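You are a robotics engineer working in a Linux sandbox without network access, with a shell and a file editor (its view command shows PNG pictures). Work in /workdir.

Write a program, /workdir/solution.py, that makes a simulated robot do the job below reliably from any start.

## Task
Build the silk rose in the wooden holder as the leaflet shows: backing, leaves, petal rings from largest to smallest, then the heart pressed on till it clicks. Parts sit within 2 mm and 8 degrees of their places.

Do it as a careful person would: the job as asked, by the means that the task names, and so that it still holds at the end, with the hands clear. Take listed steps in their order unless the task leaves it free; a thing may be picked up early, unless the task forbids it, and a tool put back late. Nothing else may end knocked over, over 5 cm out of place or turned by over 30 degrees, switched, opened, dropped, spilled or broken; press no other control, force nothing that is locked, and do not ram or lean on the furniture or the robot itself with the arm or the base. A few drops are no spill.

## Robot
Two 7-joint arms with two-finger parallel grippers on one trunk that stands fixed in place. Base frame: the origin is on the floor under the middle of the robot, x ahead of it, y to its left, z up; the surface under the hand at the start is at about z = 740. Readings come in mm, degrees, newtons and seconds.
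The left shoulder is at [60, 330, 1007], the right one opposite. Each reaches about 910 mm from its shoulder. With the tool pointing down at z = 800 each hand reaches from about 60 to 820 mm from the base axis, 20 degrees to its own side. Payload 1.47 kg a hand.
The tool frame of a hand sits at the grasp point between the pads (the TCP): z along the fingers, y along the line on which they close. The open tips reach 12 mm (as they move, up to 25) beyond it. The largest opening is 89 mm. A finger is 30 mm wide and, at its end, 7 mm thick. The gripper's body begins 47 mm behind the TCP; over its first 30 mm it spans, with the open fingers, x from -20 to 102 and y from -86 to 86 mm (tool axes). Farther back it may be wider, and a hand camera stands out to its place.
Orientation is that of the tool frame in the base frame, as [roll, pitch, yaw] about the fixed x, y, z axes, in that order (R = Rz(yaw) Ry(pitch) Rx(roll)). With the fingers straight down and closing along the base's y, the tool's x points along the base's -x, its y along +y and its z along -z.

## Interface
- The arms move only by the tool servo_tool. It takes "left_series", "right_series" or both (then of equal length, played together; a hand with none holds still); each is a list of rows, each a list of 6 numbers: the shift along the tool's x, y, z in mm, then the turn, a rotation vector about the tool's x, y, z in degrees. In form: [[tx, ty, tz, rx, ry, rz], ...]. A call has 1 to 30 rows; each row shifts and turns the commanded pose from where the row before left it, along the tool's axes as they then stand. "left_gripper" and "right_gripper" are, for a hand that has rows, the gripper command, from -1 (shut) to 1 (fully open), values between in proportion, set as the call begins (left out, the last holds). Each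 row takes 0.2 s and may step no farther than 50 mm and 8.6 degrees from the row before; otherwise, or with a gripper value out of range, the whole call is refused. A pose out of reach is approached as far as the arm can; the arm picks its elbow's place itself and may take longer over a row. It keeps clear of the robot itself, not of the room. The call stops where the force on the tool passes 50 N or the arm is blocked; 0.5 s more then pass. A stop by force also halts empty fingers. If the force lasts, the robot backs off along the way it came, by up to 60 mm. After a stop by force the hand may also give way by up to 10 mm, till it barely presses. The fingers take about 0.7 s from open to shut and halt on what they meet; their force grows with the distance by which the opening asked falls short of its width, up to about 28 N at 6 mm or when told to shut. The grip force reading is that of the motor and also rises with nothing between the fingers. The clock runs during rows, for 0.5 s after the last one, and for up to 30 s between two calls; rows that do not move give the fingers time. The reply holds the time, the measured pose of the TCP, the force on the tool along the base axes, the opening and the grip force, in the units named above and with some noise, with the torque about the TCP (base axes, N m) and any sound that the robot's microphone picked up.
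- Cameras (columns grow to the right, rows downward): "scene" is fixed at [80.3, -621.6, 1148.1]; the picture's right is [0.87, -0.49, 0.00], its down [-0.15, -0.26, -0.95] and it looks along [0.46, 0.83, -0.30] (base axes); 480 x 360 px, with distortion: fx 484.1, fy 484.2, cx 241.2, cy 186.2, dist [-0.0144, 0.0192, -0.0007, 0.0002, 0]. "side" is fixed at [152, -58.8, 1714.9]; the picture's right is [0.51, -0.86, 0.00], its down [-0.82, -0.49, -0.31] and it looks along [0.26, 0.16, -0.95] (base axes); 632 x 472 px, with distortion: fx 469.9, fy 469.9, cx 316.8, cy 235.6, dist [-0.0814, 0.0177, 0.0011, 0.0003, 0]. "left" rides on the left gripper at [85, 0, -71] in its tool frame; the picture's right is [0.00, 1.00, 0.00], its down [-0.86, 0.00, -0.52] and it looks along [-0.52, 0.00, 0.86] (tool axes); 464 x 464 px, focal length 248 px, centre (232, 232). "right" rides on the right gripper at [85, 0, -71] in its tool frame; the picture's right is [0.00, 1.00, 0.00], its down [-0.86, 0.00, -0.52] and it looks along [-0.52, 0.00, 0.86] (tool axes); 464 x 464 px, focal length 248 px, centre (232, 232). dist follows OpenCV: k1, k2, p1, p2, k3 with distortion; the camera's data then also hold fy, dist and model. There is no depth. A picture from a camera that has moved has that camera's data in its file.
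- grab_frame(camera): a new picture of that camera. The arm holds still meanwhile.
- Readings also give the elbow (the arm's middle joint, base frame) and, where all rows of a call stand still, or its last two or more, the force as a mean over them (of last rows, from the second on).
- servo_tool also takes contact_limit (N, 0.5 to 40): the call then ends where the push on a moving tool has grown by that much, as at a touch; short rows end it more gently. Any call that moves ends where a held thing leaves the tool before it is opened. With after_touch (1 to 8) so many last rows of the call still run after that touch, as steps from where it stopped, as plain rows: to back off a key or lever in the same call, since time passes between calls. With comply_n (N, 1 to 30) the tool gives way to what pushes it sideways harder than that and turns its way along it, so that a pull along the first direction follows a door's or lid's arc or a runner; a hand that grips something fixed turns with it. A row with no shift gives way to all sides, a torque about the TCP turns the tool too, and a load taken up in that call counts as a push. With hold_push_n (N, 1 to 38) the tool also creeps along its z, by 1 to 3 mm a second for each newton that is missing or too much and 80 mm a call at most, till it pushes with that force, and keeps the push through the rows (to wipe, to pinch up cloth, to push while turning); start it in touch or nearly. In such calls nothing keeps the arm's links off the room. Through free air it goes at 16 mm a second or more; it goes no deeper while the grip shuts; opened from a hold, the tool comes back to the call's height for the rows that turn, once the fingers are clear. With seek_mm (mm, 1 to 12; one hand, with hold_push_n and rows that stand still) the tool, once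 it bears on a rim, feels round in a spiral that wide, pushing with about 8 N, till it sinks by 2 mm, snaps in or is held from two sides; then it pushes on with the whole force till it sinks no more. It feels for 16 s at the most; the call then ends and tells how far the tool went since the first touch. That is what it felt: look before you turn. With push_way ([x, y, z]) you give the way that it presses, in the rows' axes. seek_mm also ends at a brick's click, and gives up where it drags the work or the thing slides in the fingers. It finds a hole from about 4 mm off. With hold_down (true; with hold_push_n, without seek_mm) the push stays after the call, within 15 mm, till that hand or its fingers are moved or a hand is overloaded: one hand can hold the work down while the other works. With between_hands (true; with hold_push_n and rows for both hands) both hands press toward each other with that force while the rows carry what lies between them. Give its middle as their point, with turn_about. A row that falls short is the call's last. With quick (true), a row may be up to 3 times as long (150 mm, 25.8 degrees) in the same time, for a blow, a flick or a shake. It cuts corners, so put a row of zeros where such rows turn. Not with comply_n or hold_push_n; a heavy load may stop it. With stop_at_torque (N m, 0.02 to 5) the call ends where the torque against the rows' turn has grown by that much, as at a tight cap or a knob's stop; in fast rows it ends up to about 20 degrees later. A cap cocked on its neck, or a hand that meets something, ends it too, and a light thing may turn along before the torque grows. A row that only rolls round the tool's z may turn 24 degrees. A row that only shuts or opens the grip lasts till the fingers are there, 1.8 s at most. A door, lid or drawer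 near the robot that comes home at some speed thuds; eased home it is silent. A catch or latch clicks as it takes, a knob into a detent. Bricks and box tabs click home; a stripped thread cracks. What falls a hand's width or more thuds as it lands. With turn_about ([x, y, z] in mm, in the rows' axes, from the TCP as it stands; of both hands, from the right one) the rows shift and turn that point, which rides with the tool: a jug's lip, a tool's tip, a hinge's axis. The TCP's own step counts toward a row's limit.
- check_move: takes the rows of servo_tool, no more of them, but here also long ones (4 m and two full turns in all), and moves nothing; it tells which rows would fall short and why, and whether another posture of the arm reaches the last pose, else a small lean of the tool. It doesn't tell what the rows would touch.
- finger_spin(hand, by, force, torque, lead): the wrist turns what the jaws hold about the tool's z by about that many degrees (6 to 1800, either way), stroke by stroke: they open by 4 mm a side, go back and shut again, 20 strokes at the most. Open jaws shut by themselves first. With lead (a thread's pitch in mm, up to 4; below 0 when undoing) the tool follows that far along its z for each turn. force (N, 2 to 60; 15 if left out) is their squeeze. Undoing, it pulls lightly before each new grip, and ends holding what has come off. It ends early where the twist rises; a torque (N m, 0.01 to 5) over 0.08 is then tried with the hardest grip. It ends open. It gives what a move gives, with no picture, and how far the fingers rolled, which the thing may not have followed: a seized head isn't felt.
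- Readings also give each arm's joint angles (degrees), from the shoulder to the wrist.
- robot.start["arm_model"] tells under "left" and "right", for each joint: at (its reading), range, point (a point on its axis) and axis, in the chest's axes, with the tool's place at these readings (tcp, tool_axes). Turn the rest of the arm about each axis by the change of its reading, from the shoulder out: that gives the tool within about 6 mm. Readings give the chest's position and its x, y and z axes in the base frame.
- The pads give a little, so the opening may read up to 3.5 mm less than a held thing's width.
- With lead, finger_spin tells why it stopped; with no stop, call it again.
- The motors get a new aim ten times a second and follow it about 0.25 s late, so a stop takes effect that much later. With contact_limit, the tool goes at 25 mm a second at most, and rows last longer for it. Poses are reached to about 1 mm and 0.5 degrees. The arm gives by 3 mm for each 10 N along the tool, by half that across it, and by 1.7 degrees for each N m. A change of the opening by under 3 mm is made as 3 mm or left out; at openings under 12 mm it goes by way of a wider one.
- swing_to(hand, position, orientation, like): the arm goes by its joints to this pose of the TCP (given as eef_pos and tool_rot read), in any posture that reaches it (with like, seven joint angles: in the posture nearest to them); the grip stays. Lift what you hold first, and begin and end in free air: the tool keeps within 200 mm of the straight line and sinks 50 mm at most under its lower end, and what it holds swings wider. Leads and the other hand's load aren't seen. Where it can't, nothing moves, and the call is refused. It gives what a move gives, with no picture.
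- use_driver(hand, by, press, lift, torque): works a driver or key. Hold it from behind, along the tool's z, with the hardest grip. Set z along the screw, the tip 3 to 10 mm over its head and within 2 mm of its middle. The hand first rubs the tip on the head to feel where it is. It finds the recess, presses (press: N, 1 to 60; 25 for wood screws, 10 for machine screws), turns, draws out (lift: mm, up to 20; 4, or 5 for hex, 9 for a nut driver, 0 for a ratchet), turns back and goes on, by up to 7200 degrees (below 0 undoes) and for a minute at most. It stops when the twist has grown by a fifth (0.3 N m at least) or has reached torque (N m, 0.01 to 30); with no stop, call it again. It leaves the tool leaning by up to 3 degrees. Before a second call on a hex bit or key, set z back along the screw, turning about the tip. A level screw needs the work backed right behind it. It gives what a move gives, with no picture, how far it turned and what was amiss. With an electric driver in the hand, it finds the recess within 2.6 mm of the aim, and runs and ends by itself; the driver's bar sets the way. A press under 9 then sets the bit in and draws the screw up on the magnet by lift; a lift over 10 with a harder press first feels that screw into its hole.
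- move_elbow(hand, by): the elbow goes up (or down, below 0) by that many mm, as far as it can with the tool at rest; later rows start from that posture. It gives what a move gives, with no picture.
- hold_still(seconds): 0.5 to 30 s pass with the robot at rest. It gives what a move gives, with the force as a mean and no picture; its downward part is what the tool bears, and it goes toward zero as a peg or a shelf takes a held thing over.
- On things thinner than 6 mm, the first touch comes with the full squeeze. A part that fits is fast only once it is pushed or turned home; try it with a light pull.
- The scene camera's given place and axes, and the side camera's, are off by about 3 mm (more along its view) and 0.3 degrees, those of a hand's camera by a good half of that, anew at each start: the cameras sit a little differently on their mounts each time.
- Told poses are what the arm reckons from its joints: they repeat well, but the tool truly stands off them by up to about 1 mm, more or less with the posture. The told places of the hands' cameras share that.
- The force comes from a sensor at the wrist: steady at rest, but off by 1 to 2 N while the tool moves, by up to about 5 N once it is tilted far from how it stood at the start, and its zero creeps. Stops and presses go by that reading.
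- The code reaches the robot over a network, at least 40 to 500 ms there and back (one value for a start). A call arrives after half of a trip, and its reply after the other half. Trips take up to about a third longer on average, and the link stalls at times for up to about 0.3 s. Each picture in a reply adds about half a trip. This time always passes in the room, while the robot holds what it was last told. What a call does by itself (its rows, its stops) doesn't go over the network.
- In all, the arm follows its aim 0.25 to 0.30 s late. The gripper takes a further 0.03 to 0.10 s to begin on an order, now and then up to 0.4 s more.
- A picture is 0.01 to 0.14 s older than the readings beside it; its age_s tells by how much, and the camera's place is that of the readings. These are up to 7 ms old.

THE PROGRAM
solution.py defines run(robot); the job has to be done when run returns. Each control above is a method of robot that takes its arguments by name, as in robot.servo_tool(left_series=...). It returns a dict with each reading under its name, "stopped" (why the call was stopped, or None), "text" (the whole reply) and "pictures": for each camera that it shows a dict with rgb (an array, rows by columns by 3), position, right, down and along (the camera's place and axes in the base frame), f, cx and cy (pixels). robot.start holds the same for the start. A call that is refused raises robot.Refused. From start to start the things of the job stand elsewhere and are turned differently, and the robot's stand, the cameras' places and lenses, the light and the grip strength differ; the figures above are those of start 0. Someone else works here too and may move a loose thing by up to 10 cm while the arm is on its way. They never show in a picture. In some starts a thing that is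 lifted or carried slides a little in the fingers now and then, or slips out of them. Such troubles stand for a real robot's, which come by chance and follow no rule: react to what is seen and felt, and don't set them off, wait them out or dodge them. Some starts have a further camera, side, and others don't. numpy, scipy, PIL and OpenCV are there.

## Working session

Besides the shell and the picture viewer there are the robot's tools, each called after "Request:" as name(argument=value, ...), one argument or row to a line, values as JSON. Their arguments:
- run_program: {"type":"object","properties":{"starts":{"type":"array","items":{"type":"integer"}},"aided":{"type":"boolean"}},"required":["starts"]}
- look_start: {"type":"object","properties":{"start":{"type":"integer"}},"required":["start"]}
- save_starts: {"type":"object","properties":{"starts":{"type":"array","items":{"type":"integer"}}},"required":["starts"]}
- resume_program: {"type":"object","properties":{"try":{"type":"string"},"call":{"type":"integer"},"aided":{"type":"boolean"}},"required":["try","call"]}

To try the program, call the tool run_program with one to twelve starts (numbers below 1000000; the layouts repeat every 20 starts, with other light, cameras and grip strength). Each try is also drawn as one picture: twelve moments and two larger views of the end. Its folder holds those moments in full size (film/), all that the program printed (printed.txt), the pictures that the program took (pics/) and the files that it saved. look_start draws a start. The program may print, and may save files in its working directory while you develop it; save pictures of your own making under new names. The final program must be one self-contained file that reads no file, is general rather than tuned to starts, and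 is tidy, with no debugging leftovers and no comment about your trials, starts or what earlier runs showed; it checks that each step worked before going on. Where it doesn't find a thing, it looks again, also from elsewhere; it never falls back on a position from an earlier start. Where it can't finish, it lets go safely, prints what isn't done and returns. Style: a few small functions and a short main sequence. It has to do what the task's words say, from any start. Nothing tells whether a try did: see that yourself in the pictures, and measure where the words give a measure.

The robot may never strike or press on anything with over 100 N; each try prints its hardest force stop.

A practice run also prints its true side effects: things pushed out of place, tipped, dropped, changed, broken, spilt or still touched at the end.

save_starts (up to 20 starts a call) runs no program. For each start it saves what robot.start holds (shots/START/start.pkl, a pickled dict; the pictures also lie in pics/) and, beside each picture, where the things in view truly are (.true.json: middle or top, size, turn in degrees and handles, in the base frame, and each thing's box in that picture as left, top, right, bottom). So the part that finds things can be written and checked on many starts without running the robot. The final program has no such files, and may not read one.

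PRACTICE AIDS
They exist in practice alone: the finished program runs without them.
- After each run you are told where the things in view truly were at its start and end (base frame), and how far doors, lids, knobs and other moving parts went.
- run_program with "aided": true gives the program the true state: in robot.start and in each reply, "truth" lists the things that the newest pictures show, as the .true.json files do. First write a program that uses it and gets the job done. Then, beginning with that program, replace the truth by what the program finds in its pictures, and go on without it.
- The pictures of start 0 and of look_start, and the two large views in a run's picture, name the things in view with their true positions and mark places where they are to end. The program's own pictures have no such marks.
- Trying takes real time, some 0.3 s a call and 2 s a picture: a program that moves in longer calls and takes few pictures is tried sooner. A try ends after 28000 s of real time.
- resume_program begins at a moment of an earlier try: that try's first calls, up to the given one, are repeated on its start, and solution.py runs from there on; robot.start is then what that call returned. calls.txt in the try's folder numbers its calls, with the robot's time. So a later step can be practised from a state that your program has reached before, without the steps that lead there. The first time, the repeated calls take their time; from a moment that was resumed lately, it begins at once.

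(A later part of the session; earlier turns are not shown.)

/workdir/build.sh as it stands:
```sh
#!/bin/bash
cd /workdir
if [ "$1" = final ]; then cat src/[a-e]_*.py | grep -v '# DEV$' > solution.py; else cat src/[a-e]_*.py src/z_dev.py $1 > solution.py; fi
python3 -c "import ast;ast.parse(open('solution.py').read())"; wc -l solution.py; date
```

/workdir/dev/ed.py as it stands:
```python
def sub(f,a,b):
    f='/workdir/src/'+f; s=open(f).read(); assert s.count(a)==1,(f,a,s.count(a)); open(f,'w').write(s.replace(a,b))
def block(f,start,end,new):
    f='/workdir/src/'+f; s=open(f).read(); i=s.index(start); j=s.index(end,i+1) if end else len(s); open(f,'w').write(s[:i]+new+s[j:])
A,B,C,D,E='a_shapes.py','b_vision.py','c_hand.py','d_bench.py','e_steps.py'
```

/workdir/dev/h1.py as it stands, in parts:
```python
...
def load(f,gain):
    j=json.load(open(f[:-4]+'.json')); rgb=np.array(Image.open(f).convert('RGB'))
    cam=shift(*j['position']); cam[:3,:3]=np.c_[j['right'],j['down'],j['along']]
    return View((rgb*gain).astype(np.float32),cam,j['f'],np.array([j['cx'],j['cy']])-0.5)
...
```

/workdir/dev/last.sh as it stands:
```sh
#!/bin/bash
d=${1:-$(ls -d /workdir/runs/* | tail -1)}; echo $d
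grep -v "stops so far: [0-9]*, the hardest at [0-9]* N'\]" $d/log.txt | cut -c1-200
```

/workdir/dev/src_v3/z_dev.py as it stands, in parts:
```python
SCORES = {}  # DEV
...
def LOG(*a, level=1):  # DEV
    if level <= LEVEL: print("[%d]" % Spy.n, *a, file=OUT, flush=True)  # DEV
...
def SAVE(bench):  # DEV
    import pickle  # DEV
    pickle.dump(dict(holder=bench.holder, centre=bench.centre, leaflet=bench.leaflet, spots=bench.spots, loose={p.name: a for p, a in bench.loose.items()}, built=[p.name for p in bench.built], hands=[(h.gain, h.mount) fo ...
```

View /tmp/m.jpg

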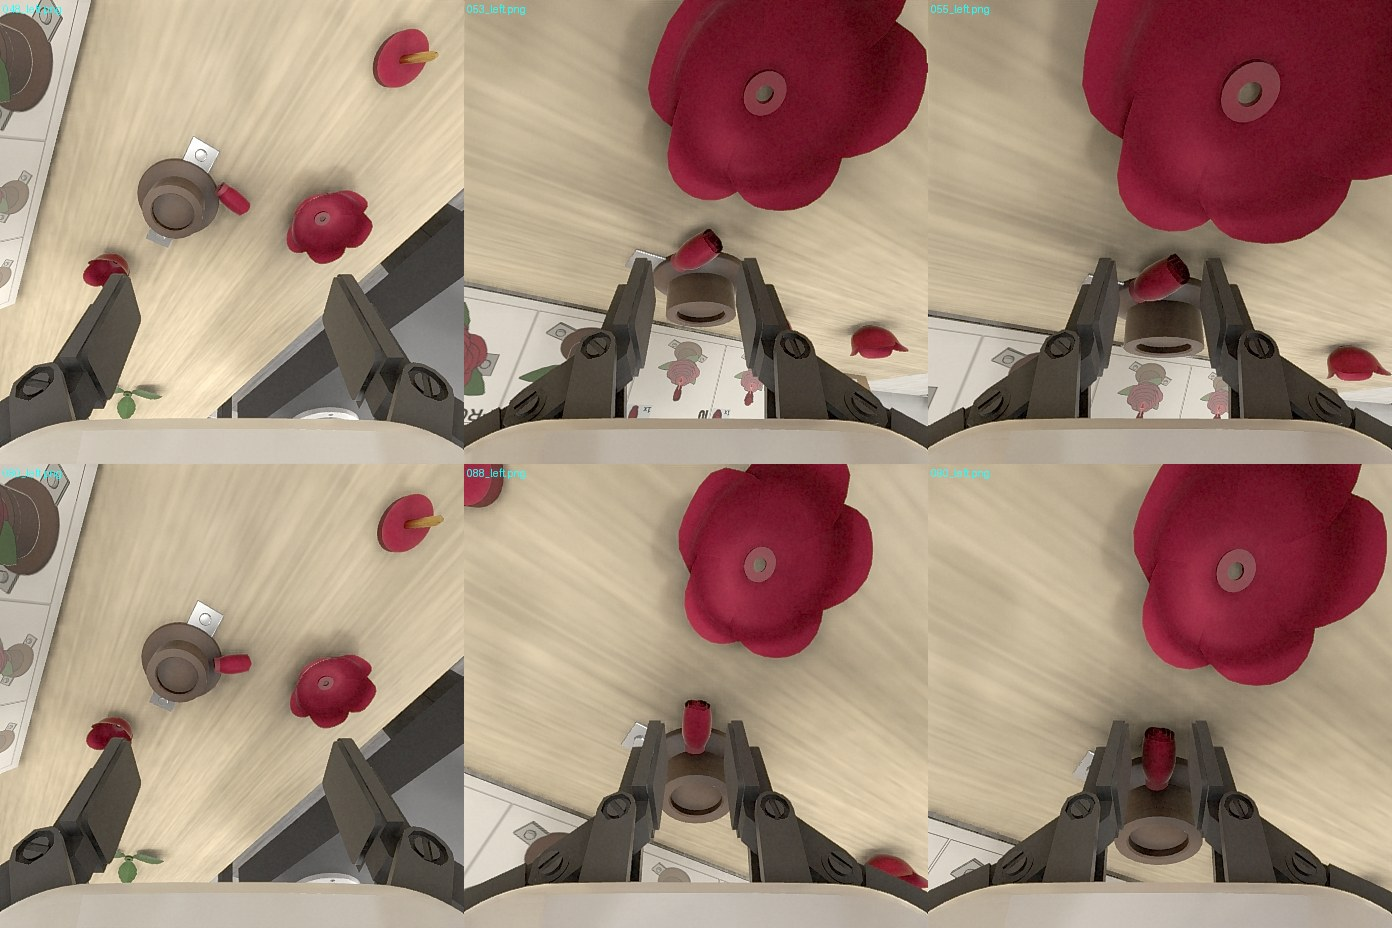

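```bash
cd /workdir/dev && PYTHONPATH=. python3 -c "
from ed import *
sub(E,'product((2, 0, -3, -6),','product((0, -3, -6),')"; cd ..; ./build.sh final; grep -c "LOG\|DEV\|\.reply\|SCORES\|SAVE\|Spy" solution.py; awk 'length>120{print FILENAME": "FNR": "length}' solution.py; cp solution.py dev/final_v4.py; diff dev/final_v3.py solution.py
```

```text
1106 solution.py
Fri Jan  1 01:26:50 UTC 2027
0
914c914
<     for least, kind, hand in product((2, 0, -3, -6), (grips_from_above, grips_all_round), (hand, bench.other(hand))):
---
>     for least, kind, hand in product((0, -3, -6), (grips_from_above, grips_all_round), (hand, bench.other(hand))):
```

Request:
run_program(
  starts=[133,134,135,136,137,138,139,140,141,142],
)

```text
start 133: the program ran to its end; ended at 474 s after 288 calls; force stops 0; side effects: none; picture: runs/053_start133/film.png
truly, at the start (base frame, mm): brooch backing middle [500.0, -192.0, 760.0], turned 82.0 degrees; leaf collar middle [463.0, 64.0, 747.0], turned 128.0 degrees; largest petal ring middle [468.0, -338.0, 750.0], turned 116.0 degrees; large petal ring middle [429.0, 225.0, 752.0], turned -118.0 degrees; medium petal ring middle [347.0, -336.0, 753.0], turned 139.0 degrees; smallish petal ring middle [529.0, 213.0, 754.0], turned 28.0 degrees; small petal ring middle [418.0, -128.0, 754.0], turned 15.0 degrees; smallest petal ring middle [349.0, -18.0, 753.0], turned -70.0 degrees; rose heart middle [438.0, -209.0, 750.0], turned -31.0 degrees; leaflet middle [740.0, -62.0, 873.0], turned -93.0 degrees
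truly, at the end (base frame, mm): brooch backing middle [517.0, -50.0, 785.0], turned 86.0 degrees; leaf collar middle [526.0, -63.0, 780.0], turned 34.0 degrees; largest petal ring middle [519.0, -51.0, 785.0], turned 124.0 degrees; large petal ring middle [517.0, -50.0, 791.0], turned -159.0 degrees; medium petal ring middle [518.0, -51.0, 795.0], turned 130.0 degrees; smallish petal ring middle [517.0, -51.0, 799.0], turned 5.0 degrees; small petal ring middle [518.0, -51.0, 802.0], turned 3.0 degrees; smallest petal ring middle [517.0, -51.0, 805.0], turned -90.0 degrees; rose heart middle [517.0, -50.0, 812.0], turned 113.0 degrees; brown stock box middle [762.0, 400.0, 769.0], turned -91.0 degrees; large yellow ribbon reel middle [762.0, -500.0, 753.0], turned -70.0 degrees

start 134: the program ran to its end; ended at 814 s after 460 calls; force stops 0; side effects: none; picture: runs/053_start134/film.png
truly, at the start (base frame, mm): brooch backing middle [316.0, -49.0, 760.0], turned 146.0 degrees; leaf collar middle [311.0, 251.0, 747.0], turned 108.0 degrees; largest petal ring middle [435.0, -163.0, 750.0], turned -85.0 degrees; large petal ring middle [474.0, 198.0, 752.0], turned 13.0 degrees; medium petal ring middle [432.0, -22.0, 753.0], turned 22.0 degrees; smallish petal ring middle [360.0, 81.0, 754.0], turned -140.0 degrees; small petal ring middle [279.0, 92.0, 754.0], turned 3.0 degrees; smallest petal ring middle [514.0, -259.0, 753.0], turned 43.0 degrees; rose heart middle [304.0, 11.0, 750.0], turned -88.0 degrees; leaflet middle [639.0, 77.0, 873.0], turned -92.0 degrees; large yellow ribbon reel middle [662.0, -400.0, 753.0], turned -70.0 degrees
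truly, at the end (base frame, mm): brooch backing middle [417.0, 51.0, 785.0], turned 132.0 degrees; leaf collar middle [423.0, 38.0, 780.0], turned 28.0 degrees; largest petal ring middle [415.0, 51.0, 785.0], turned -91.0 degrees; large petal ring middle [416.0, 50.0, 791.0], turned -22.0 degrees; medium petal ring middle [416.0, 50.0, 795.0], turned 48.0 degrees; smallish petal ring middle [417.0, 51.0, 799.0], turned 178.0 degrees; small petal ring middle [416.0, 50.0, 802.0], turned 88.0 degrees; smallest petal ring middle [417.0, 50.0, 805.0], turned 30.0 degrees; rose heart middle [417.0, 51.0, 812.0], turned -154.0 degrees; brown stock box middle [662.0, 500.0, 769.0], turned -91.0 degrees; large yellow ribbon reel middle [662.0, -400.0, 753.0], turned -70.0 degrees
mount: the backing has moved
mount: the right hand did not arrive: stopped in row 3 (right hand): the held thing left the tool; the commanded pose is now the measured one
mount: the left hand did not arrive: stopped in row 10 (left hand): the held thing left the tool; the commanded pose is now the measured one

start 135: the program ran to its end; ended at 640 s after 322 calls; force stops 0; side effects: none; picture: runs/053_start135/film.png
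truly, at the start (base frame, mm): brooch backing middle [578.0, -22.0, 760.0], turned -96.0 degrees; leaf collar middle [430.0, 320.0, 747.0], turned -92.0 degrees; largest petal ring middle [565.0, -242.0, 750.0], turned -1.0 degrees; large petal ring middle [450.0, 54.0, 752.0], turned -114.0 degrees; medium petal ring middle [444.0, -94.0, 753.0], turned -108.0 degrees; smallish petal ring middle [343.0, 84.0, 754.0], turned 79.0 degrees; small petal ring middle [384.0, -209.0, 754.0], turned 54.0 degrees; smallest petal ring middle [578.0, -163.0, 753.0], turned -157.0 degrees; rose heart middle [404.0, -361.0, 750.0], turned 26.0 degrees; leaflet middle [735.0, -12.0, 873.0], turned -93.0 degrees; large yellow ribbon reel middle [762.0, -450.0, 753.0], turned -70.0 degrees
truly, at the end (base frame, mm): brooch backing middle [517.0, 0.0, 785.0], turned -101.0 degrees; leaf collar middle [502.0, 0.0, 780.0], turned -91.0 degrees; largest petal ring middle [516.0, -1.0, 785.0], turned -18.0 degrees; large petal ring middle [517.0, 0.0, 791.0], turned -161.0 degrees; medium petal ring middle [517.0, 0.0, 795.0], turned -90.0 degrees; smallish petal ring middle [516.0, 0.0, 799.0], turned 0.0 degrees; small petal ring middle [517.0, 0.0, 802.0], turned 90.0 degrees; smallest petal ring middle [516.0, 0.0, 805.0], turned 148.0 degrees; rose heart middle [517.0, 0.0, 812.0], turned -134.0 degrees; brown stock box middle [762.0, 450.0, 769.0], turned -91.0 degrees; large yellow ribbon reel middle [762.0, -450.0, 753.0], turned -70.0 degrees
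mount: the smallish petal ring has moved

start 136: the program ran to its end; ended at 648 s after 400 calls; force stops 0; side effects: none; picture: runs/053_start136/film.png
truly, at the start (base frame, mm): brooch backing middle [350.0, 224.0, 760.0], turned 158.0 degrees; leaf collar middle [390.0, 365.0, 747.0], turned -93.0 degrees; largest petal ring middle [365.0, 7.0, 750.0], turned 47.0 degrees; large petal ring middle [543.0, 445.0, 752.0], turned -93.0 degrees; medium petal ring middle [382.0, -224.0, 753.0], turned -32.0 degrees; smallish petal ring middle [517.0, 186.0, 754.0], turned -166.0 degrees; small petal ring middle [524.0, 98.0, 754.0], turned 79.0 degrees; smallest petal ring middle [382.0, -134.0, 753.0], turned 38.0 degrees; rose heart middle [406.0, 193.0, 750.0], turned 126.0 degrees; leaflet middle [667.0, 31.0, 873.0], turned -92.0 degrees; large yellow ribbon reel middle [712.0, -350.0, 753.0], turned -70.0 degrees; brown stock box middle [712.0, 550.0, 769.0], turned -91.0 degrees
truly, at the end (base frame, mm): brooch backing middle [467.0, 101.0, 785.0], turned 160.0 degrees; leaf collar middle [452.0, 101.0, 780.0], turned -92.0 degrees; largest petal ring middle [467.0, 99.0, 785.0], turned 53.0 degrees; large petal ring middle [466.0, 101.0, 791.0], turned -89.0 degrees; medium petal ring middle [466.0, 101.0, 795.0], turned -17.0 degrees; smallish petal ring middle [467.0, 101.0, 799.0], turned -179.0 degrees; small petal ring middle [467.0, 101.0, 802.0], turned 91.0 degrees; smallest petal ring middle [467.0, 101.0, 805.0], turned 32.0 degrees; rose heart middle [467.0, 101.0, 812.0], turned 144.0 degrees; brown stock box middle [712.0, 550.0, 769.0], turned -91.0 degrees; large yellow ribbon reel middle [712.0, -350.0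, 753.0], turned -70.0 degrees
mount: the left hand did not arrive: stopped in row 10 (left hand): the held thing left the tool; the commanded pose is now the measured one

start 137: the program ran to its end; ended at 217 s after 115 calls; force stops 0; side effects: rb ring3 is still touched; picture: runs/053_start137/film.png
truly, at the start (base frame, mm): brooch backing middle [300.0, 27.0, 760.0], turned 45.0 degrees; leaf collar middle [388.0, 306.0, 747.0], turned -61.0 degrees; largest petal ring middle [336.0, -147.0, 750.0], turned 24.0 degrees; large petal ring middle [294.0, 124.0, 752.0], turned -26.0 degrees; medium petal ring middle [478.0, 22.0, 753.0], turned 176.0 degrees; smallish petal ring middle [349.0, 438.0, 754.0], turned 151.0 degrees; small petal ring middle [488.0, 115.0, 754.0], turned -162.0 degrees; smallest petal ring middle [477.0, -71.0, 753.0], turned -15.0 degrees; rose heart middle [366.0, 22.0, 750.0], turned -32.0 degrees; brown stock box middle [662.0, 550.0, 769.0], turned -91.0 degrees; leaflet middle [632.0, 81.0, 873.0], turned -89.0 degrees; large yellow ribbon reel middle [662.0, -350.0, 753.0], turned -70.0 degrees
truly, at the end (base frame, mm): brooch backing middle [300.0, 27.0, 760.0], turned 45.0 degrees; leaf collar middle [388.0, 306.0, 747.0], turned -61.0 degrees; largest petal ring middle [336.0, -147.0, 750.0], turned 24.0 degrees; large petal ring middle [294.0, 124.0, 752.0], turned -26.0 degrees; medium petal ring middle [476.0, -105.0, 845.0], turned 178.0 degrees; smallish petal ring middle [349.0, 438.0, 754.0], turned 151.0 degrees; small petal ring middle [488.0, 115.0, 754.0], turned -162.0 degrees; smallest petal ring middle [477.0, -71.0, 753.0], turned -15.0 degrees; rose heart middle [366.0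, 22.0, 750.0], turned -32.0 degrees; leaflet middle [632.0, 81.0, 873.0], turned -89.0 degrees; large yellow ribbon reel middle [662.0, -350.0, 753.0], turned -70.0 degrees
clear_away: the left hand did not arrive: out of reach
clear_away: the left hand did not arrive: out of reach
clear_away: the left hand did not arrive: out of reach
clear_away: the left hand did not arrive: out of reach
clear_away: the left hand did not arrive: out of reach
clear_away: the left hand did not arrive: out of reach
clear_away: the left hand did not arrive: out of reach
clear_away: the left hand did not arrive: out of reach
clear_away: the left hand did not arrive: out of reach
clear_away: the left hand did not arrive: out of reach
clear_away: the left hand did not arrive: out of reach
clear_away: the left hand did not arrive: out of reach
Not done: backing, leaf collar, largest petal ring, large petal ring, medium petal ring, smallish petal ring, small petal ring, smallest petal ring, heart
free_hands: the left hand did not arrive: out of reach
free_hands: the left hand did not arrive: out of reach
free_hands: the left hand did not arrive: out of reach
free_hands: the left hand did not arrive: out of reach
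free_hands: the left hand did not arrive: out of reach
free_hands: the left hand did not arrive: out of reach
free_hands: the left hand did not arrive: out of reach
free_hands: the left hand did not arrive: out of reach
free_hands: the left hand did not arrive: out of reach
free_hands: the left hand did not arrive: out of reach
free_hands: the left hand did not arrive: out of reach
free_hands: the left hand did not arrive: out of reach
Not done: taking the hands clear

start 138: the program ran to its end; ended at 709 s after 342 calls; force stops 0; side effects: none; picture: runs/053_start138/film.png
truly, at the start (base frame, mm): brooch backing middle [470.0, -153.0, 760.0], turned 24.0 degrees; leaf collar middle [360.0, 290.0, 747.0], turned 88.0 degrees; largest petal ring middle [462.0, -271.0, 750.0], turned 83.0 degrees; large petal ring middle [593.0, 270.0, 752.0], turned -121.0 degrees; medium petal ring middle [375.0, 151.0, 753.0], turned 41.0 degrees; smallish petal ring middle [495.0, 381.0, 754.0], turned 29.0 degrees; small petal ring middle [545.0, -63.0, 754.0], turned -163.0 degrees; smallest petal ring middle [319.0, -23.0, 753.0], turned -98.0 degrees; rose heart middle [471.0, -38.0, 750.0], turned 173.0 degrees; leaflet middle [695.0, -15.0, 873.0], turned -90.0 degrees
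truly, at the end (base frame, mm): brooch backing middle [467.0, 50.0, 785.0], turned 27.0 degrees; leaf collar middle [475.0, 37.0, 780.0], turned 29.0 degrees; largest petal ring middle [467.0, 49.0, 785.0], turned 52.0 degrees; large petal ring middle [467.0, 50.0, 791.0], turned -89.0 degrees; medium petal ring middle [467.0, 50.0, 795.0], turned 54.0 degrees; smallish petal ring middle [467.0, 50.0, 799.0], turned 4.0 degrees; small petal ring middle [467.0, 50.0, 802.0], turned -176.0 degrees; smallest petal ring middle [467.0, 50.0, 805.0], turned -86.0 degrees; rose heart middle [467.0, 50.0, 812.0], turned 71.0 degrees; brown stock box middle [712.0, 500.0, 769.0], turned -91.0 degrees; large yellow ribbon reel middle [712.0, -400.0, 753.0], turned -70.0 degrees
mount: the right hand did not arrive: stopped in row 11 (right hand): the held thing left the tool; the commanded pose is now the measured one

start 139: the program ran to its end; ended at 540 s after 329 calls; force stops 0; side effects: none; picture: runs/053_start139/film.png
truly, at the start (base frame, mm): brooch backing middle [255.0, -183.0, 760.0], turned 84.0 degrees; leaf collar middle [310.0, 222.0, 747.0], turned 65.0 degrees; largest petal ring middle [373.0, -357.0, 750.0], turned -170.0 degrees; large petal ring middle [470.0, 142.0, 752.0], turned -61.0 degrees; medium petal ring middle [494.0, -254.0, 753.0], turned -173.0 degrees; smallish petal ring middle [458.0, 357.0, 754.0], turned 145.0 degrees; small petal ring middle [325.0, -36.0, 754.0], turned 49.0 degrees; smallest petal ring middle [275.0, -113.0, 753.0], turned -154.0 degrees; rose heart middle [492.0, 42.0, 750.0], turned -92.0 degrees; leaflet middle [641.0, 0.0, 873.0], turned -90.0 degrees; large yellow ribbon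 reel middle [662.0, -450.0, 753.0], turned -70.0 degrees
truly, at the end (base frame, mm): brooch backing middle [417.0, 1.0, 785.0], turned 83.0 degrees; leaf collar middle [424.0, -12.0, 780.0], turned 27.0 degrees; largest petal ring middle [417.0, 2.0, 785.0], turned -164.0 degrees; large petal ring middle [416.0, 1.0, 791.0], turned -92.0 degrees; medium petal ring middle [417.0, 1.0, 795.0], turned -165.0 degrees; smallish petal ring middle [416.0, 0.0, 799.0], turned 89.0 degrees; small petal ring middle [417.0, 1.0, 802.0], turned 89.0 degrees; smallest petal ring middle [416.0, 0.0, 805.0], turned -90.0 degrees; rose heart middle [417.0, 1.0, 812.0], turned -103.0 degrees; brown stock box middle [662.0, 450.0, 769.0], turned -91.0 degrees; large yellow ribbon reel middle [662.0, -450.0, 753.0], turned -70.0 degrees

start 140: the program ran to its end; ended at 758 s after 435 calls; force stops 0; side effects: none; picture: runs/053_start140/film.png
truly, at the start (base frame, mm): brooch backing middle [581.0, 116.0, 760.0], turned -103.0 degrees; leaf collar middle [398.0, 362.0, 747.0], turned 36.0 degrees; largest petal ring middle [517.0, -104.0, 750.0], turned -103.0 degrees; large petal ring middle [540.0, 285.0, 752.0], turned 175.0 degrees; medium petal ring middle [428.0, 69.0, 753.0], turned 155.0 degrees; smallish petal ring middle [578.0, 391.0, 754.0], turned 70.0 degrees; small petal ring middle [348.0, -31.0, 754.0], turned -145.0 degrees; smallest petal ring middle [414.0, -26.0, 753.0], turned -165.0 degrees; rose heart middle [580.0, 34.0, 750.0], turned 18.0 degrees; leaflet middle [736.0, 99.0, 873.0], turned -91.0 degrees
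truly, at the end (base frame, mm): brooch backing middle [518.0, 100.0, 785.0], turned -106.0 degrees; leaf collar middle [525.0, 87.0, 780.0], turned 28.0 degrees; largest petal ring middle [517.0, 101.0, 785.0], turned -93.0 degrees; large petal ring middle [517.0, 101.0, 791.0], turned -163.0 degrees; medium petal ring middle [518.0, 100.0, 795.0], turned -163.0 degrees; smallish petal ring middle [518.0, 99.0, 799.0], turned 89.0 degrees; small petal ring middle [517.0, 100.0, 802.0], turned -93.0 degrees; smallest petal ring middle [517.0, 100.0, 805.0], turned 150.0 degrees; rose heart middle [518.0, 100.0, 812.0], turned 162.0 degrees; brown stock box middle [762.0, 550.0, 769.0], turned -91.0 degrees
mount: the left hand did not arrive: out of reach

start 141: the program ran to its end; ended at 677 s after 322 calls; force stops 0; side effects: none; picture: runs/053_start141/film.png
truly, at the start (base frame, mm): brooch backing middle [599.0, 121.0, 760.0], turned 177.0 degrees; leaf collar middle [420.0, 317.0, 747.0], turned -77.0 degrees; largest petal ring middle [545.0, -334.0, 750.0], turned -51.0 degrees; large petal ring middle [415.0, 89.0, 752.0], turned 132.0 degrees; medium petal ring middle [428.0, -261.0, 753.0], turned 93.0 degrees; smallish petal ring middle [634.0, 311.0, 754.0], turned -115.0 degrees; small petal ring middle [584.0, -86.0, 754.0], turned 23.0 degrees; smallest petal ring middle [353.0, -75.0, 753.0], turned -53.0 degrees; rose heart middle [571.0, 60.0, 750.0], turned -151.0 degrees; large yellow ribbon reel middle [762.0, -450.0, 753.0], turned -70.0 degrees; leaflet middle [746.0, 10.0, 873.0], turned -89.0 degrees
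truly, at the end (base frame, mm): brooch backing middle [517.0, 0.0, 785.0], turned 179.0 degrees; leaf collar middle [503.0, 0.0, 780.0], turned -90.0 degrees; largest petal ring middle [517.0, -1.0, 785.0], turned -19.0 degrees; large petal ring middle [518.0, 1.0, 791.0], turned 128.0 degrees; medium petal ring middle [518.0, 0.0, 795.0], turned 128.0 degrees; smallish petal ring middle [517.0, 1.0, 799.0], turned -88.0 degrees; small petal ring middle [518.0, 0.0, 802.0], turned 2.0 degrees; smallest petal ring middle [517.0, 0.0, 805.0], turned -88.0 degrees; rose heart middle [517.0, 0.0, 812.0], turned -47.0 degrees; brown stock box middle [762.0, 450.0, 769.0], turned -91.0 degrees; large yellow ribbon reel middle [762.0, -450.0, 753.0], turned -70.0 degrees

start 142: the program ran to its end; ended at 560 s after 319 calls; force stops 0; side effects: none; picture: runs/053_start142/film.png
truly, at the start (base frame, mm): brooch backing middle [337.0, 117.0, 760.0], turned -171.0 degrees; leaf collar middle [433.0, 330.0, 747.0], turned 21.0 degrees; largest petal ring middle [624.0, -265.0, 750.0], turned -124.0 degrees; large petal ring middle [558.0, 177.0, 752.0], turned -11.0 degrees; medium petal ring middle [507.0, -172.0, 753.0], turned -120.0 degrees; smallish petal ring middle [591.0, 305.0, 754.0], turned -81.0 degrees; small petal ring middle [357.0, -79.0, 754.0], turned 34.0 degrees; smallest petal ring middle [397.0, 23.0, 753.0], turned -151.0 degrees; rose heart middle [466.0, 210.0, 750.0], turned -42.0 degrees; large yellow ribbon reel middle [762.0, -400.0, 753.0], turned -70.0 degrees; leaflet middle [741.0, 50.0, 873.0], turned -90.0 degrees
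truly, at the end (base frame, mm): brooch backing middle [517.0, 51.0, 785.0], turned -175.0 degrees; leaf collar middle [525.0, 37.0, 780.0], turned 30.0 degrees; largest petal ring middle [516.0, 51.0, 785.0], turned -91.0 degrees; large petal ring middle [517.0, 50.0, 791.0], turned -19.0 degrees; medium petal ring middle [517.0, 51.0, 795.0], turned -90.0 degrees; smallish petal ring middle [517.0, 51.0, 799.0], turned -90.0 degrees; small petal ring middle [517.0, 51.0, 802.0], turned 0.0 degrees; smallest petal ring middle [516.0, 50.0, 805.0], turned -90.0 degrees; rose heart middle [517.0, 51.0, 812.0], turned 138.0 degrees; brown stock box middle [762.0, 500.0, 769.0], turned -91.0 degrees; large yellow ribbon reel middle [762.0, -400.0, 753.0], turned -70.0 degrees
mount: the smallest petal ring has moved
```

```bash
cd /workdir && ./build.sh && sed -n 28,52p runs/053_start137/calls.txt | tr '\n' ';'
```

```text
1162 solution.py
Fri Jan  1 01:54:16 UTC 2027
28 59.1 s move_elbow;29 60.2 s move_elbow;30 61.3 s move_elbow;31 61.6 s grab_frame;32 65.8 s servo_tool;33 67.0 s move_elbow;34 68.1 s move_elbow;35 69.3 s move_elbow;36 69.6 s grab_frame;37 72.2 s servo_tool;38 73.4 s move_elbow;39 74.5 s move_elbow;40 75.7 s move_elbow;41 79.6 s servo_tool;42 79.8 s grab_frame;43 84.1 s servo_tool;44 84.4 s grab_frame;45 99.0 s servo_tool;46 103.7 s servo_tool;47 105.1 s move_elbow;48 106.2 s move_elbow;49 107.4 s move_elbow;50 107.7 s grab_frame;51 111.8 s servo_tool;52 113.1 s move_elbow;
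```

View /workdir/runs/053_start137/film.png

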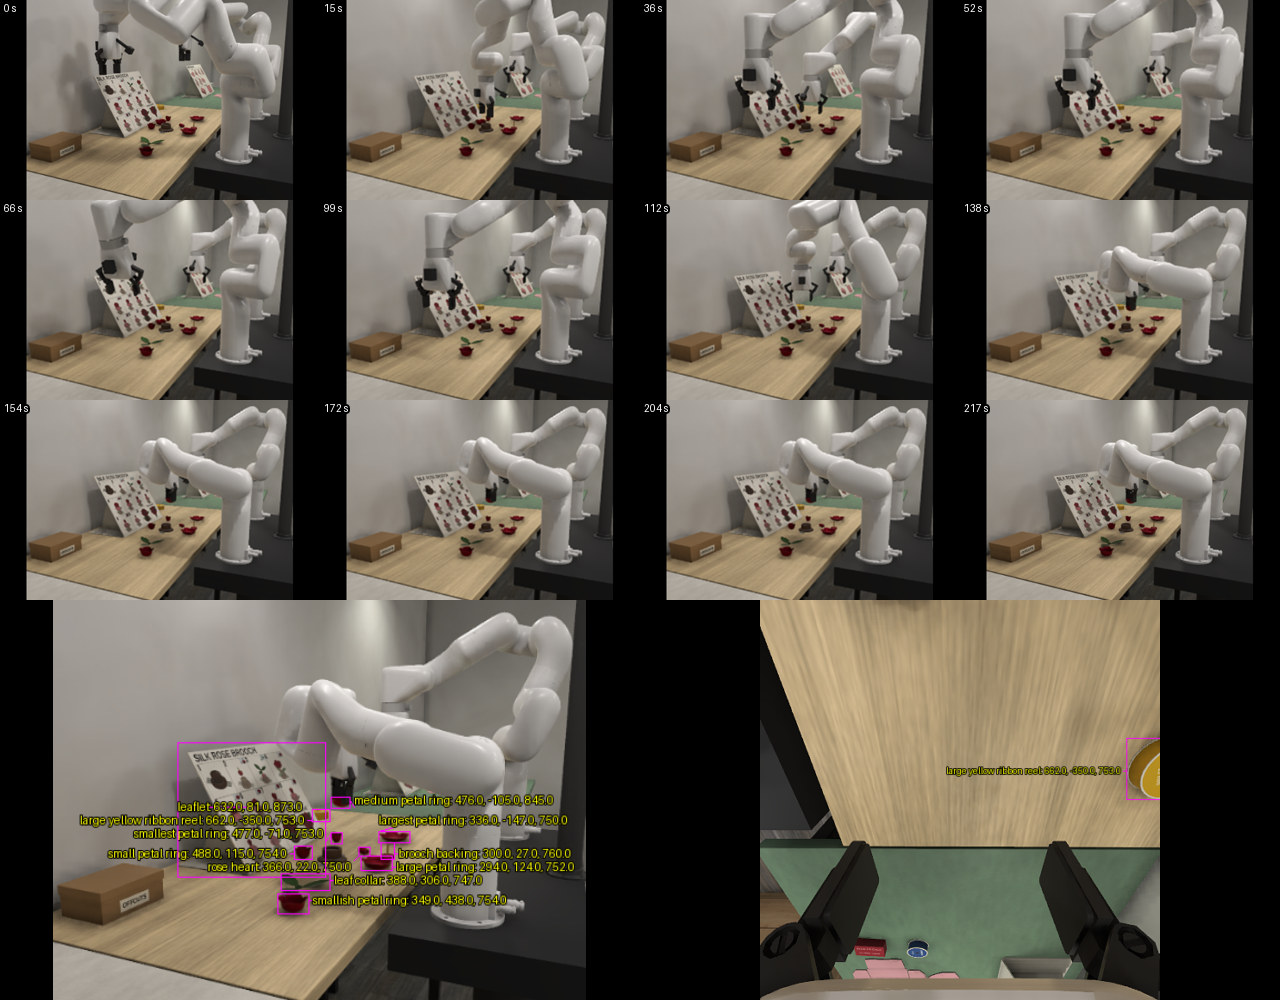

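Request:
run_program(
  starts=[137,140],
  aided=true,
)

```text
start 137: the program ran to its end; ended at 218 s after 114 calls; force stops 0; side effects: rb ring3 is still touched; picture: runs/054_start137/film.png
truly, at the start (base frame, mm): brooch backing middle [300.0, 27.0, 760.0], turned 45.0 degrees; leaf collar middle [388.0, 306.0, 747.0], turned -61.0 degrees; largest petal ring middle [336.0, -147.0, 750.0], turned 24.0 degrees; large petal ring middle [294.0, 124.0, 752.0], turned -26.0 degrees; medium petal ring middle [478.0, 22.0, 753.0], turned 176.0 degrees; smallish petal ring middle [349.0, 438.0, 754.0], turned 151.0 degrees; small petal ring middle [488.0, 115.0, 754.0], turned -162.0 degrees; smallest petal ring middle [477.0, -71.0, 753.0], turned -15.0 degrees; rose heart middle [366.0, 22.0, 750.0], turned -32.0 degrees; brown stock box middle [662.0, 550.0, 769.0], turned -91.0 degrees; leaflet middle [632.0, 81.0, 873.0], turned -89.0 degrees; large yellow ribbon reel middle [662.0, -350.0, 753.0], turned -70.0 degrees
truly, at the end (base frame, mm): brooch backing middle [300.0, 27.0, 760.0], turned 45.0 degrees; leaf collar middle [388.0, 306.0, 747.0], turned -61.0 degrees; largest petal ring middle [336.0, -147.0, 750.0], turned 24.0 degrees; large petal ring middle [294.0, 124.0, 752.0], turned -26.0 degrees; medium petal ring middle [475.0, -106.0, 844.0], turned 177.0 degrees; smallish petal ring middle [349.0, 438.0, 754.0], turned 151.0 degrees; small petal ring middle [488.0, 115.0, 754.0], turned -162.0 degrees; smallest petal ring middle [477.0, -71.0, 753.0], turned -15.0 degrees; rose heart middle [366.0, 22.0, 750.0], turned -32.0 degrees; leaflet middle [632.0, 81.0, 873.0], turned -89.0 degrees; large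 yellow ribbon reel middle [662.0, -350.0, 753.0], turned -70.0 degrees
clear_away: the left hand did not arrive: out of reach
clear_away: the left hand did not arrive: out of reach
clear_away: the left hand did not arrive: out of reach
clear_away: the left hand did not arrive: out of reach
clear_away: the left hand did not arrive: out of reach
clear_away: the left hand did not arrive: out of reach
clear_away: the left hand did not arrive: out of reach
clear_away: the left hand did not arrive: out of reach
clear_away: the left hand did not arrive: out of reach
clear_away: the left hand did not arrive: out of reach
clear_away: the left hand did not arrive: out of reach
clear_away: the left hand did not arrive: out of reach
Not done: backing, leaf collar, largest petal ring, large petal ring, medium petal ring, smallish petal ring, small petal ring, smallest petal ring, heart
free_hands: the left hand did not arrive: out of reach
free_hands: the left hand did not arrive: out of reach
free_hands: the left hand did not arrive: out of reach
free_hands: the left hand did not arrive: out of reach
free_hands: the left hand did not arrive: out of reach
free_hands: the left hand did not arrive: out of reach
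free_hands: the left hand did not arrive: out of reach
free_hands: the left hand did not arrive: out of reach
free_hands: the left hand did not arrive: out of reach
free_hands: the left hand did not arrive: out of reach
free_hands: the left hand did not arrive: out of reach
free_hands: the left hand did not arrive: out of reach
Not done: taking the hands clear

start 140: the program ran to its end; ended at 587 s after 320 calls; force stops 0; side effects: none; picture: runs/054_start140/film.png
truly, at the start (base frame, mm): brooch backing middle [581.0, 116.0, 760.0], turned -103.0 degrees; leaf collar middle [398.0, 362.0, 747.0], turned 36.0 degrees; largest petal ring middle [517.0, -104.0, 750.0], turned -103.0 degrees; large petal ring middle [540.0, 285.0, 752.0], turned 175.0 degrees; medium petal ring middle [428.0, 69.0, 753.0], turned 155.0 degrees; smallish petal ring middle [578.0, 391.0, 754.0], turned 70.0 degrees; small petal ring middle [348.0, -31.0, 754.0], turned -145.0 degrees; smallest petal ring middle [414.0, -26.0, 753.0], turned -165.0 degrees; rose heart middle [580.0, 34.0, 750.0], turned 18.0 degrees; leaflet middle [736.0, 99.0, 873.0], turned -91.0 degrees
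truly, at the end (base frame, mm): brooch backing middle [517.0, 100.0, 785.0], turned -98.0 degrees; leaf collar middle [525.0, 87.0, 780.0], turned 31.0 degrees; largest petal ring middle [516.0, 101.0, 785.0], turned -90.0 degrees; large petal ring middle [517.0, 101.0, 791.0], turned -163.0 degrees; medium petal ring middle [518.0, 100.0, 795.0], turned -160.0 degrees; smallish petal ring middle [518.0, 99.0, 799.0], turned 89.0 degrees; small petal ring middle [517.0, 100.0, 802.0], turned -91.0 degrees; smallest petal ring middle [517.0, 100.0, 805.0], turned 151.0 degrees; rose heart middle [517.0, 100.0, 812.0], turned 143.0 degrees; brown stock box middle [762.0, 550.0, 769.0], turned -91.0 degrees
```

```bash
cd /workdir && dev/last.sh runs/054_start137 | head -40; dev/last.sh runs/054_start140 | grep -B4 -A10 short; python3 -c "
import pickle; d=pickle.load(open('shots/0/start.pkl','rb'))['arm_model']['left']; print([j['range'] for j in d['joints']] if 'joints' in d else d)"
```

```text
runs/054_start137
[0] holder [416.7  99.7 740. ] yaw 0.0 tilt 0.0 0.8660170283727099 [[106.6, -45.4, -79.8, 98.7, -44.6, 91.0, -149.9], [82.7, -27.5, -47.6, 115.1, -20.1, 84.6, -139.5]]
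[12] cal left [-0.6 -0.3 -0.1] [417.6  99.4 740. ] yaw 0.5 tilt 0.0 0.93
[24] cal right [0.7 0.3 4.2] [416.6  99.6 740. ] yaw -0.5 tilt 0.0 0.93
[44] survey missing [] low 0.67 leaflet [ 542.1 -127.5  740.   536.2  290.5  740. ] 405
[44] clear away medium petal ring 7
[55] medium petal ring [478.8  21.6 739.7] yaw 61.3 tilt 0.2 0.92 moved 0 [([478.0, 22.0, 753.0], 176.0, 0, [740.0, 766.0])]
[55]   aside grips_from_above lean 0
[64]   grip left head 43 room 15 width 62.1 61.6
[66] short [ 43.9 -45.9  30.1] yaw 0.0 tilt 0.1 [ 473.3 -170.1  794.9] 43.49965093450405 [175.4, -79.8, -90.4, 88.4, -79.9, 90.0, -52.7]
[66] RETRY clear_away the left hand did not arrive: out of reach
[69] short [103.2 -74.3  56.9] yaw -0.0 tilt 0.5 [ 452.9 -229.8  795. ] 43.99999999999997 [175.3, -74.9, -91.3, 87.6, -75.1, 89.4, -53.3]
[69] RETRY clear_away the left hand did not arrive: out of reach
[72] short [161.8 -44.9  76.3] yaw 0.5 tilt 0.1 [ 392.6 -249.3  794.9] 43.99930186688147 [175.4, -71.3, -92.1, 86.8, -71.5, 88.9, -53.9]
[72] RETRY clear_away the left hand did not arrive: out of reach
[74] short [217.9 -17.   77.5] yaw 0.0 tilt 0.5 [ 332.4 -268.8  794.9] 44.499301866881495 [175.3, -72.8, -90.8, 86.5, -72.5, 90.1, -53.8]
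[74] RETRY clear_away the left hand did not arrive: out of reach
[76] short [ 48.4 -46.2  76.6] yaw -0.0 tilt 0.0 [ 473.5 -170.   795. ] 44.5 [175.1, -72.7, -90.8, 86.7, -72.5, 90.0, -53.8]
[76] RETRY clear_away the left hand did not arrive: out of reach
[78] short [105.6 -74.3  76.1] yaw -0.0 tilt 0.5 [ 452.9 -229.8  795. ] 44.5 [175.2, -72.5, -90.9, 87.0, -72.8, 90.0, -53.5]
[78] RETRY clear_away the left hand did not arrive: out of reach
[80] short [162.4 -45.8  75.9] yaw 0.0 tilt 0.0 [ 392.6 -249.3  794.9] 44.499301866881495 [175.2, -72.5, -90.9, 87.0, -72.8, 90.0, -53.5]
[80] RETRY clear_away the left hand did not arrive: out of reach
[82] short [218.7 -18.4  76.4] yaw -0.0 tilt 0.8 [ 332.4 -268.8  794.9] 44.499301866881495 [175.6, -72.6, -91.0, 86.1, -72.2, 90.6, -53.9]
[82] RETRY clear_away the left hand did not arrive: out of reach
[84] short [ 47.5 -45.2  74.6] yaw 0.0 tilt 0.5 [ 473.5 -170.1  795. ] 44.49930185731142 [175.3, -74.6, -89.3, 86.5, -74.4, 91.4, -53.4]
[84] RETRY clear_away the left hand did not arrive: out of reach
[86] short [104.8 -73.4  74.1] yaw -0.0 tilt 0.5 [ 452.9 -229.8  795. ] 44.5 [175.4, -74.4, -89.4, 86.7, -74.7, 91.4, -53.2]
[86] RETRY clear_away the left hand did not arrive: out of reach
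[88] short [161.8 -45.1  73.7] yaw 0.0 tilt 0.0 [ 392.6 -249.3  794.9] 44.499301866881495 [175.3, -73.1, -90.7, 86.8, -73.4, 90.2, -53.4]
[88] RETRY clear_away the left hand did not arrive: out of reach
[90] short [217.7 -17.   75.1] yaw 0.0 tilt 0.5 [ 332.4 -268.8  794.9] 44.499301866881495 [175.3, -73.3, -90.5, 86.6, -73.1, 90.2, -53.7]
[90] RETRY clear_away the left hand did not arrive: out of reach
[92] short [ 48.3 -45.9  74.4] yaw -0.0 tilt 0.1 [ 473.5 -170.   795. ] 44.5 [175.1, -73.3, -90.5, 86.9, -73.1, 90.2, -53.6]
[92] RETRY free_hands the left hand did not arrive: out of reach
[94] short [105.7 -74.   73.7] yaw -0.0 tilt 0.5 [ 452.9 -229.8  795. ] 44.5 [175.1, -73.1, -90.6, 87.1, -73.4, 90.2, -53.4]
[94] RETRY free_hands the left hand did not arrive: out of reach
[96] short [162.5 -45.6  73.6] yaw 0.0 tilt 0.0 [ 392.6 -249.3  794.9] 44.499301866881495 [175.1, -73.1, -90.6, 87.1, -73.4, 90.2, -53.4]
[96] RETRY free_hands the left hand did not arrive: out of reach
[98] short [218.7 -18.3  74.1] yaw -0.0 tilt 0.7 [ 332.4 -268.8  794.9] 44.499301866881495 [175.5, -73.2, -90.7, 86.3, -72.8, 90.7, -53.8]
{'at': [74.87, -31.61, -55.38, 124.29, -26.29, 76.45, -149.65], 'range': [[-175.0, 175.0], [-116.0, 118.0], [-175.0, 175.0], [-3.0, 181.0], [-175.0, 175.0], [-95.0, 178.0], [-175.0, 175.0]], 'point': [[60.0, 330.0, 0.0], [60.0, 330.0, 0.0], [19.9, 478.3, 249.5], [68.3, 465.0, 265.2], [386.6, 317.4, 252.6], [386.6, 317.4, 252.6], [452.1, 278.7, 155.7]], 'axis': [[0.0, 0.0, -1.0], [0.9653, 0.261, 0.0], [0.1368, -0.506, -0.8516], [0.3656, 0.8248, -0.4314], [-0.8377, 0.4936, 0.2337], [0.5074, 0.8617, -0.0009], [0.0, 0.0011, 1.0]], 'slides': [False, False, False, False, False, False, False], 'tcp': [452.1, 278.5, 5.9], 'tool_axes': [[-1.0, 0.0025, 0.0], [0.0025, 1.0, -0.0011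], [0.0, -0.0011, -1.0]]}
```

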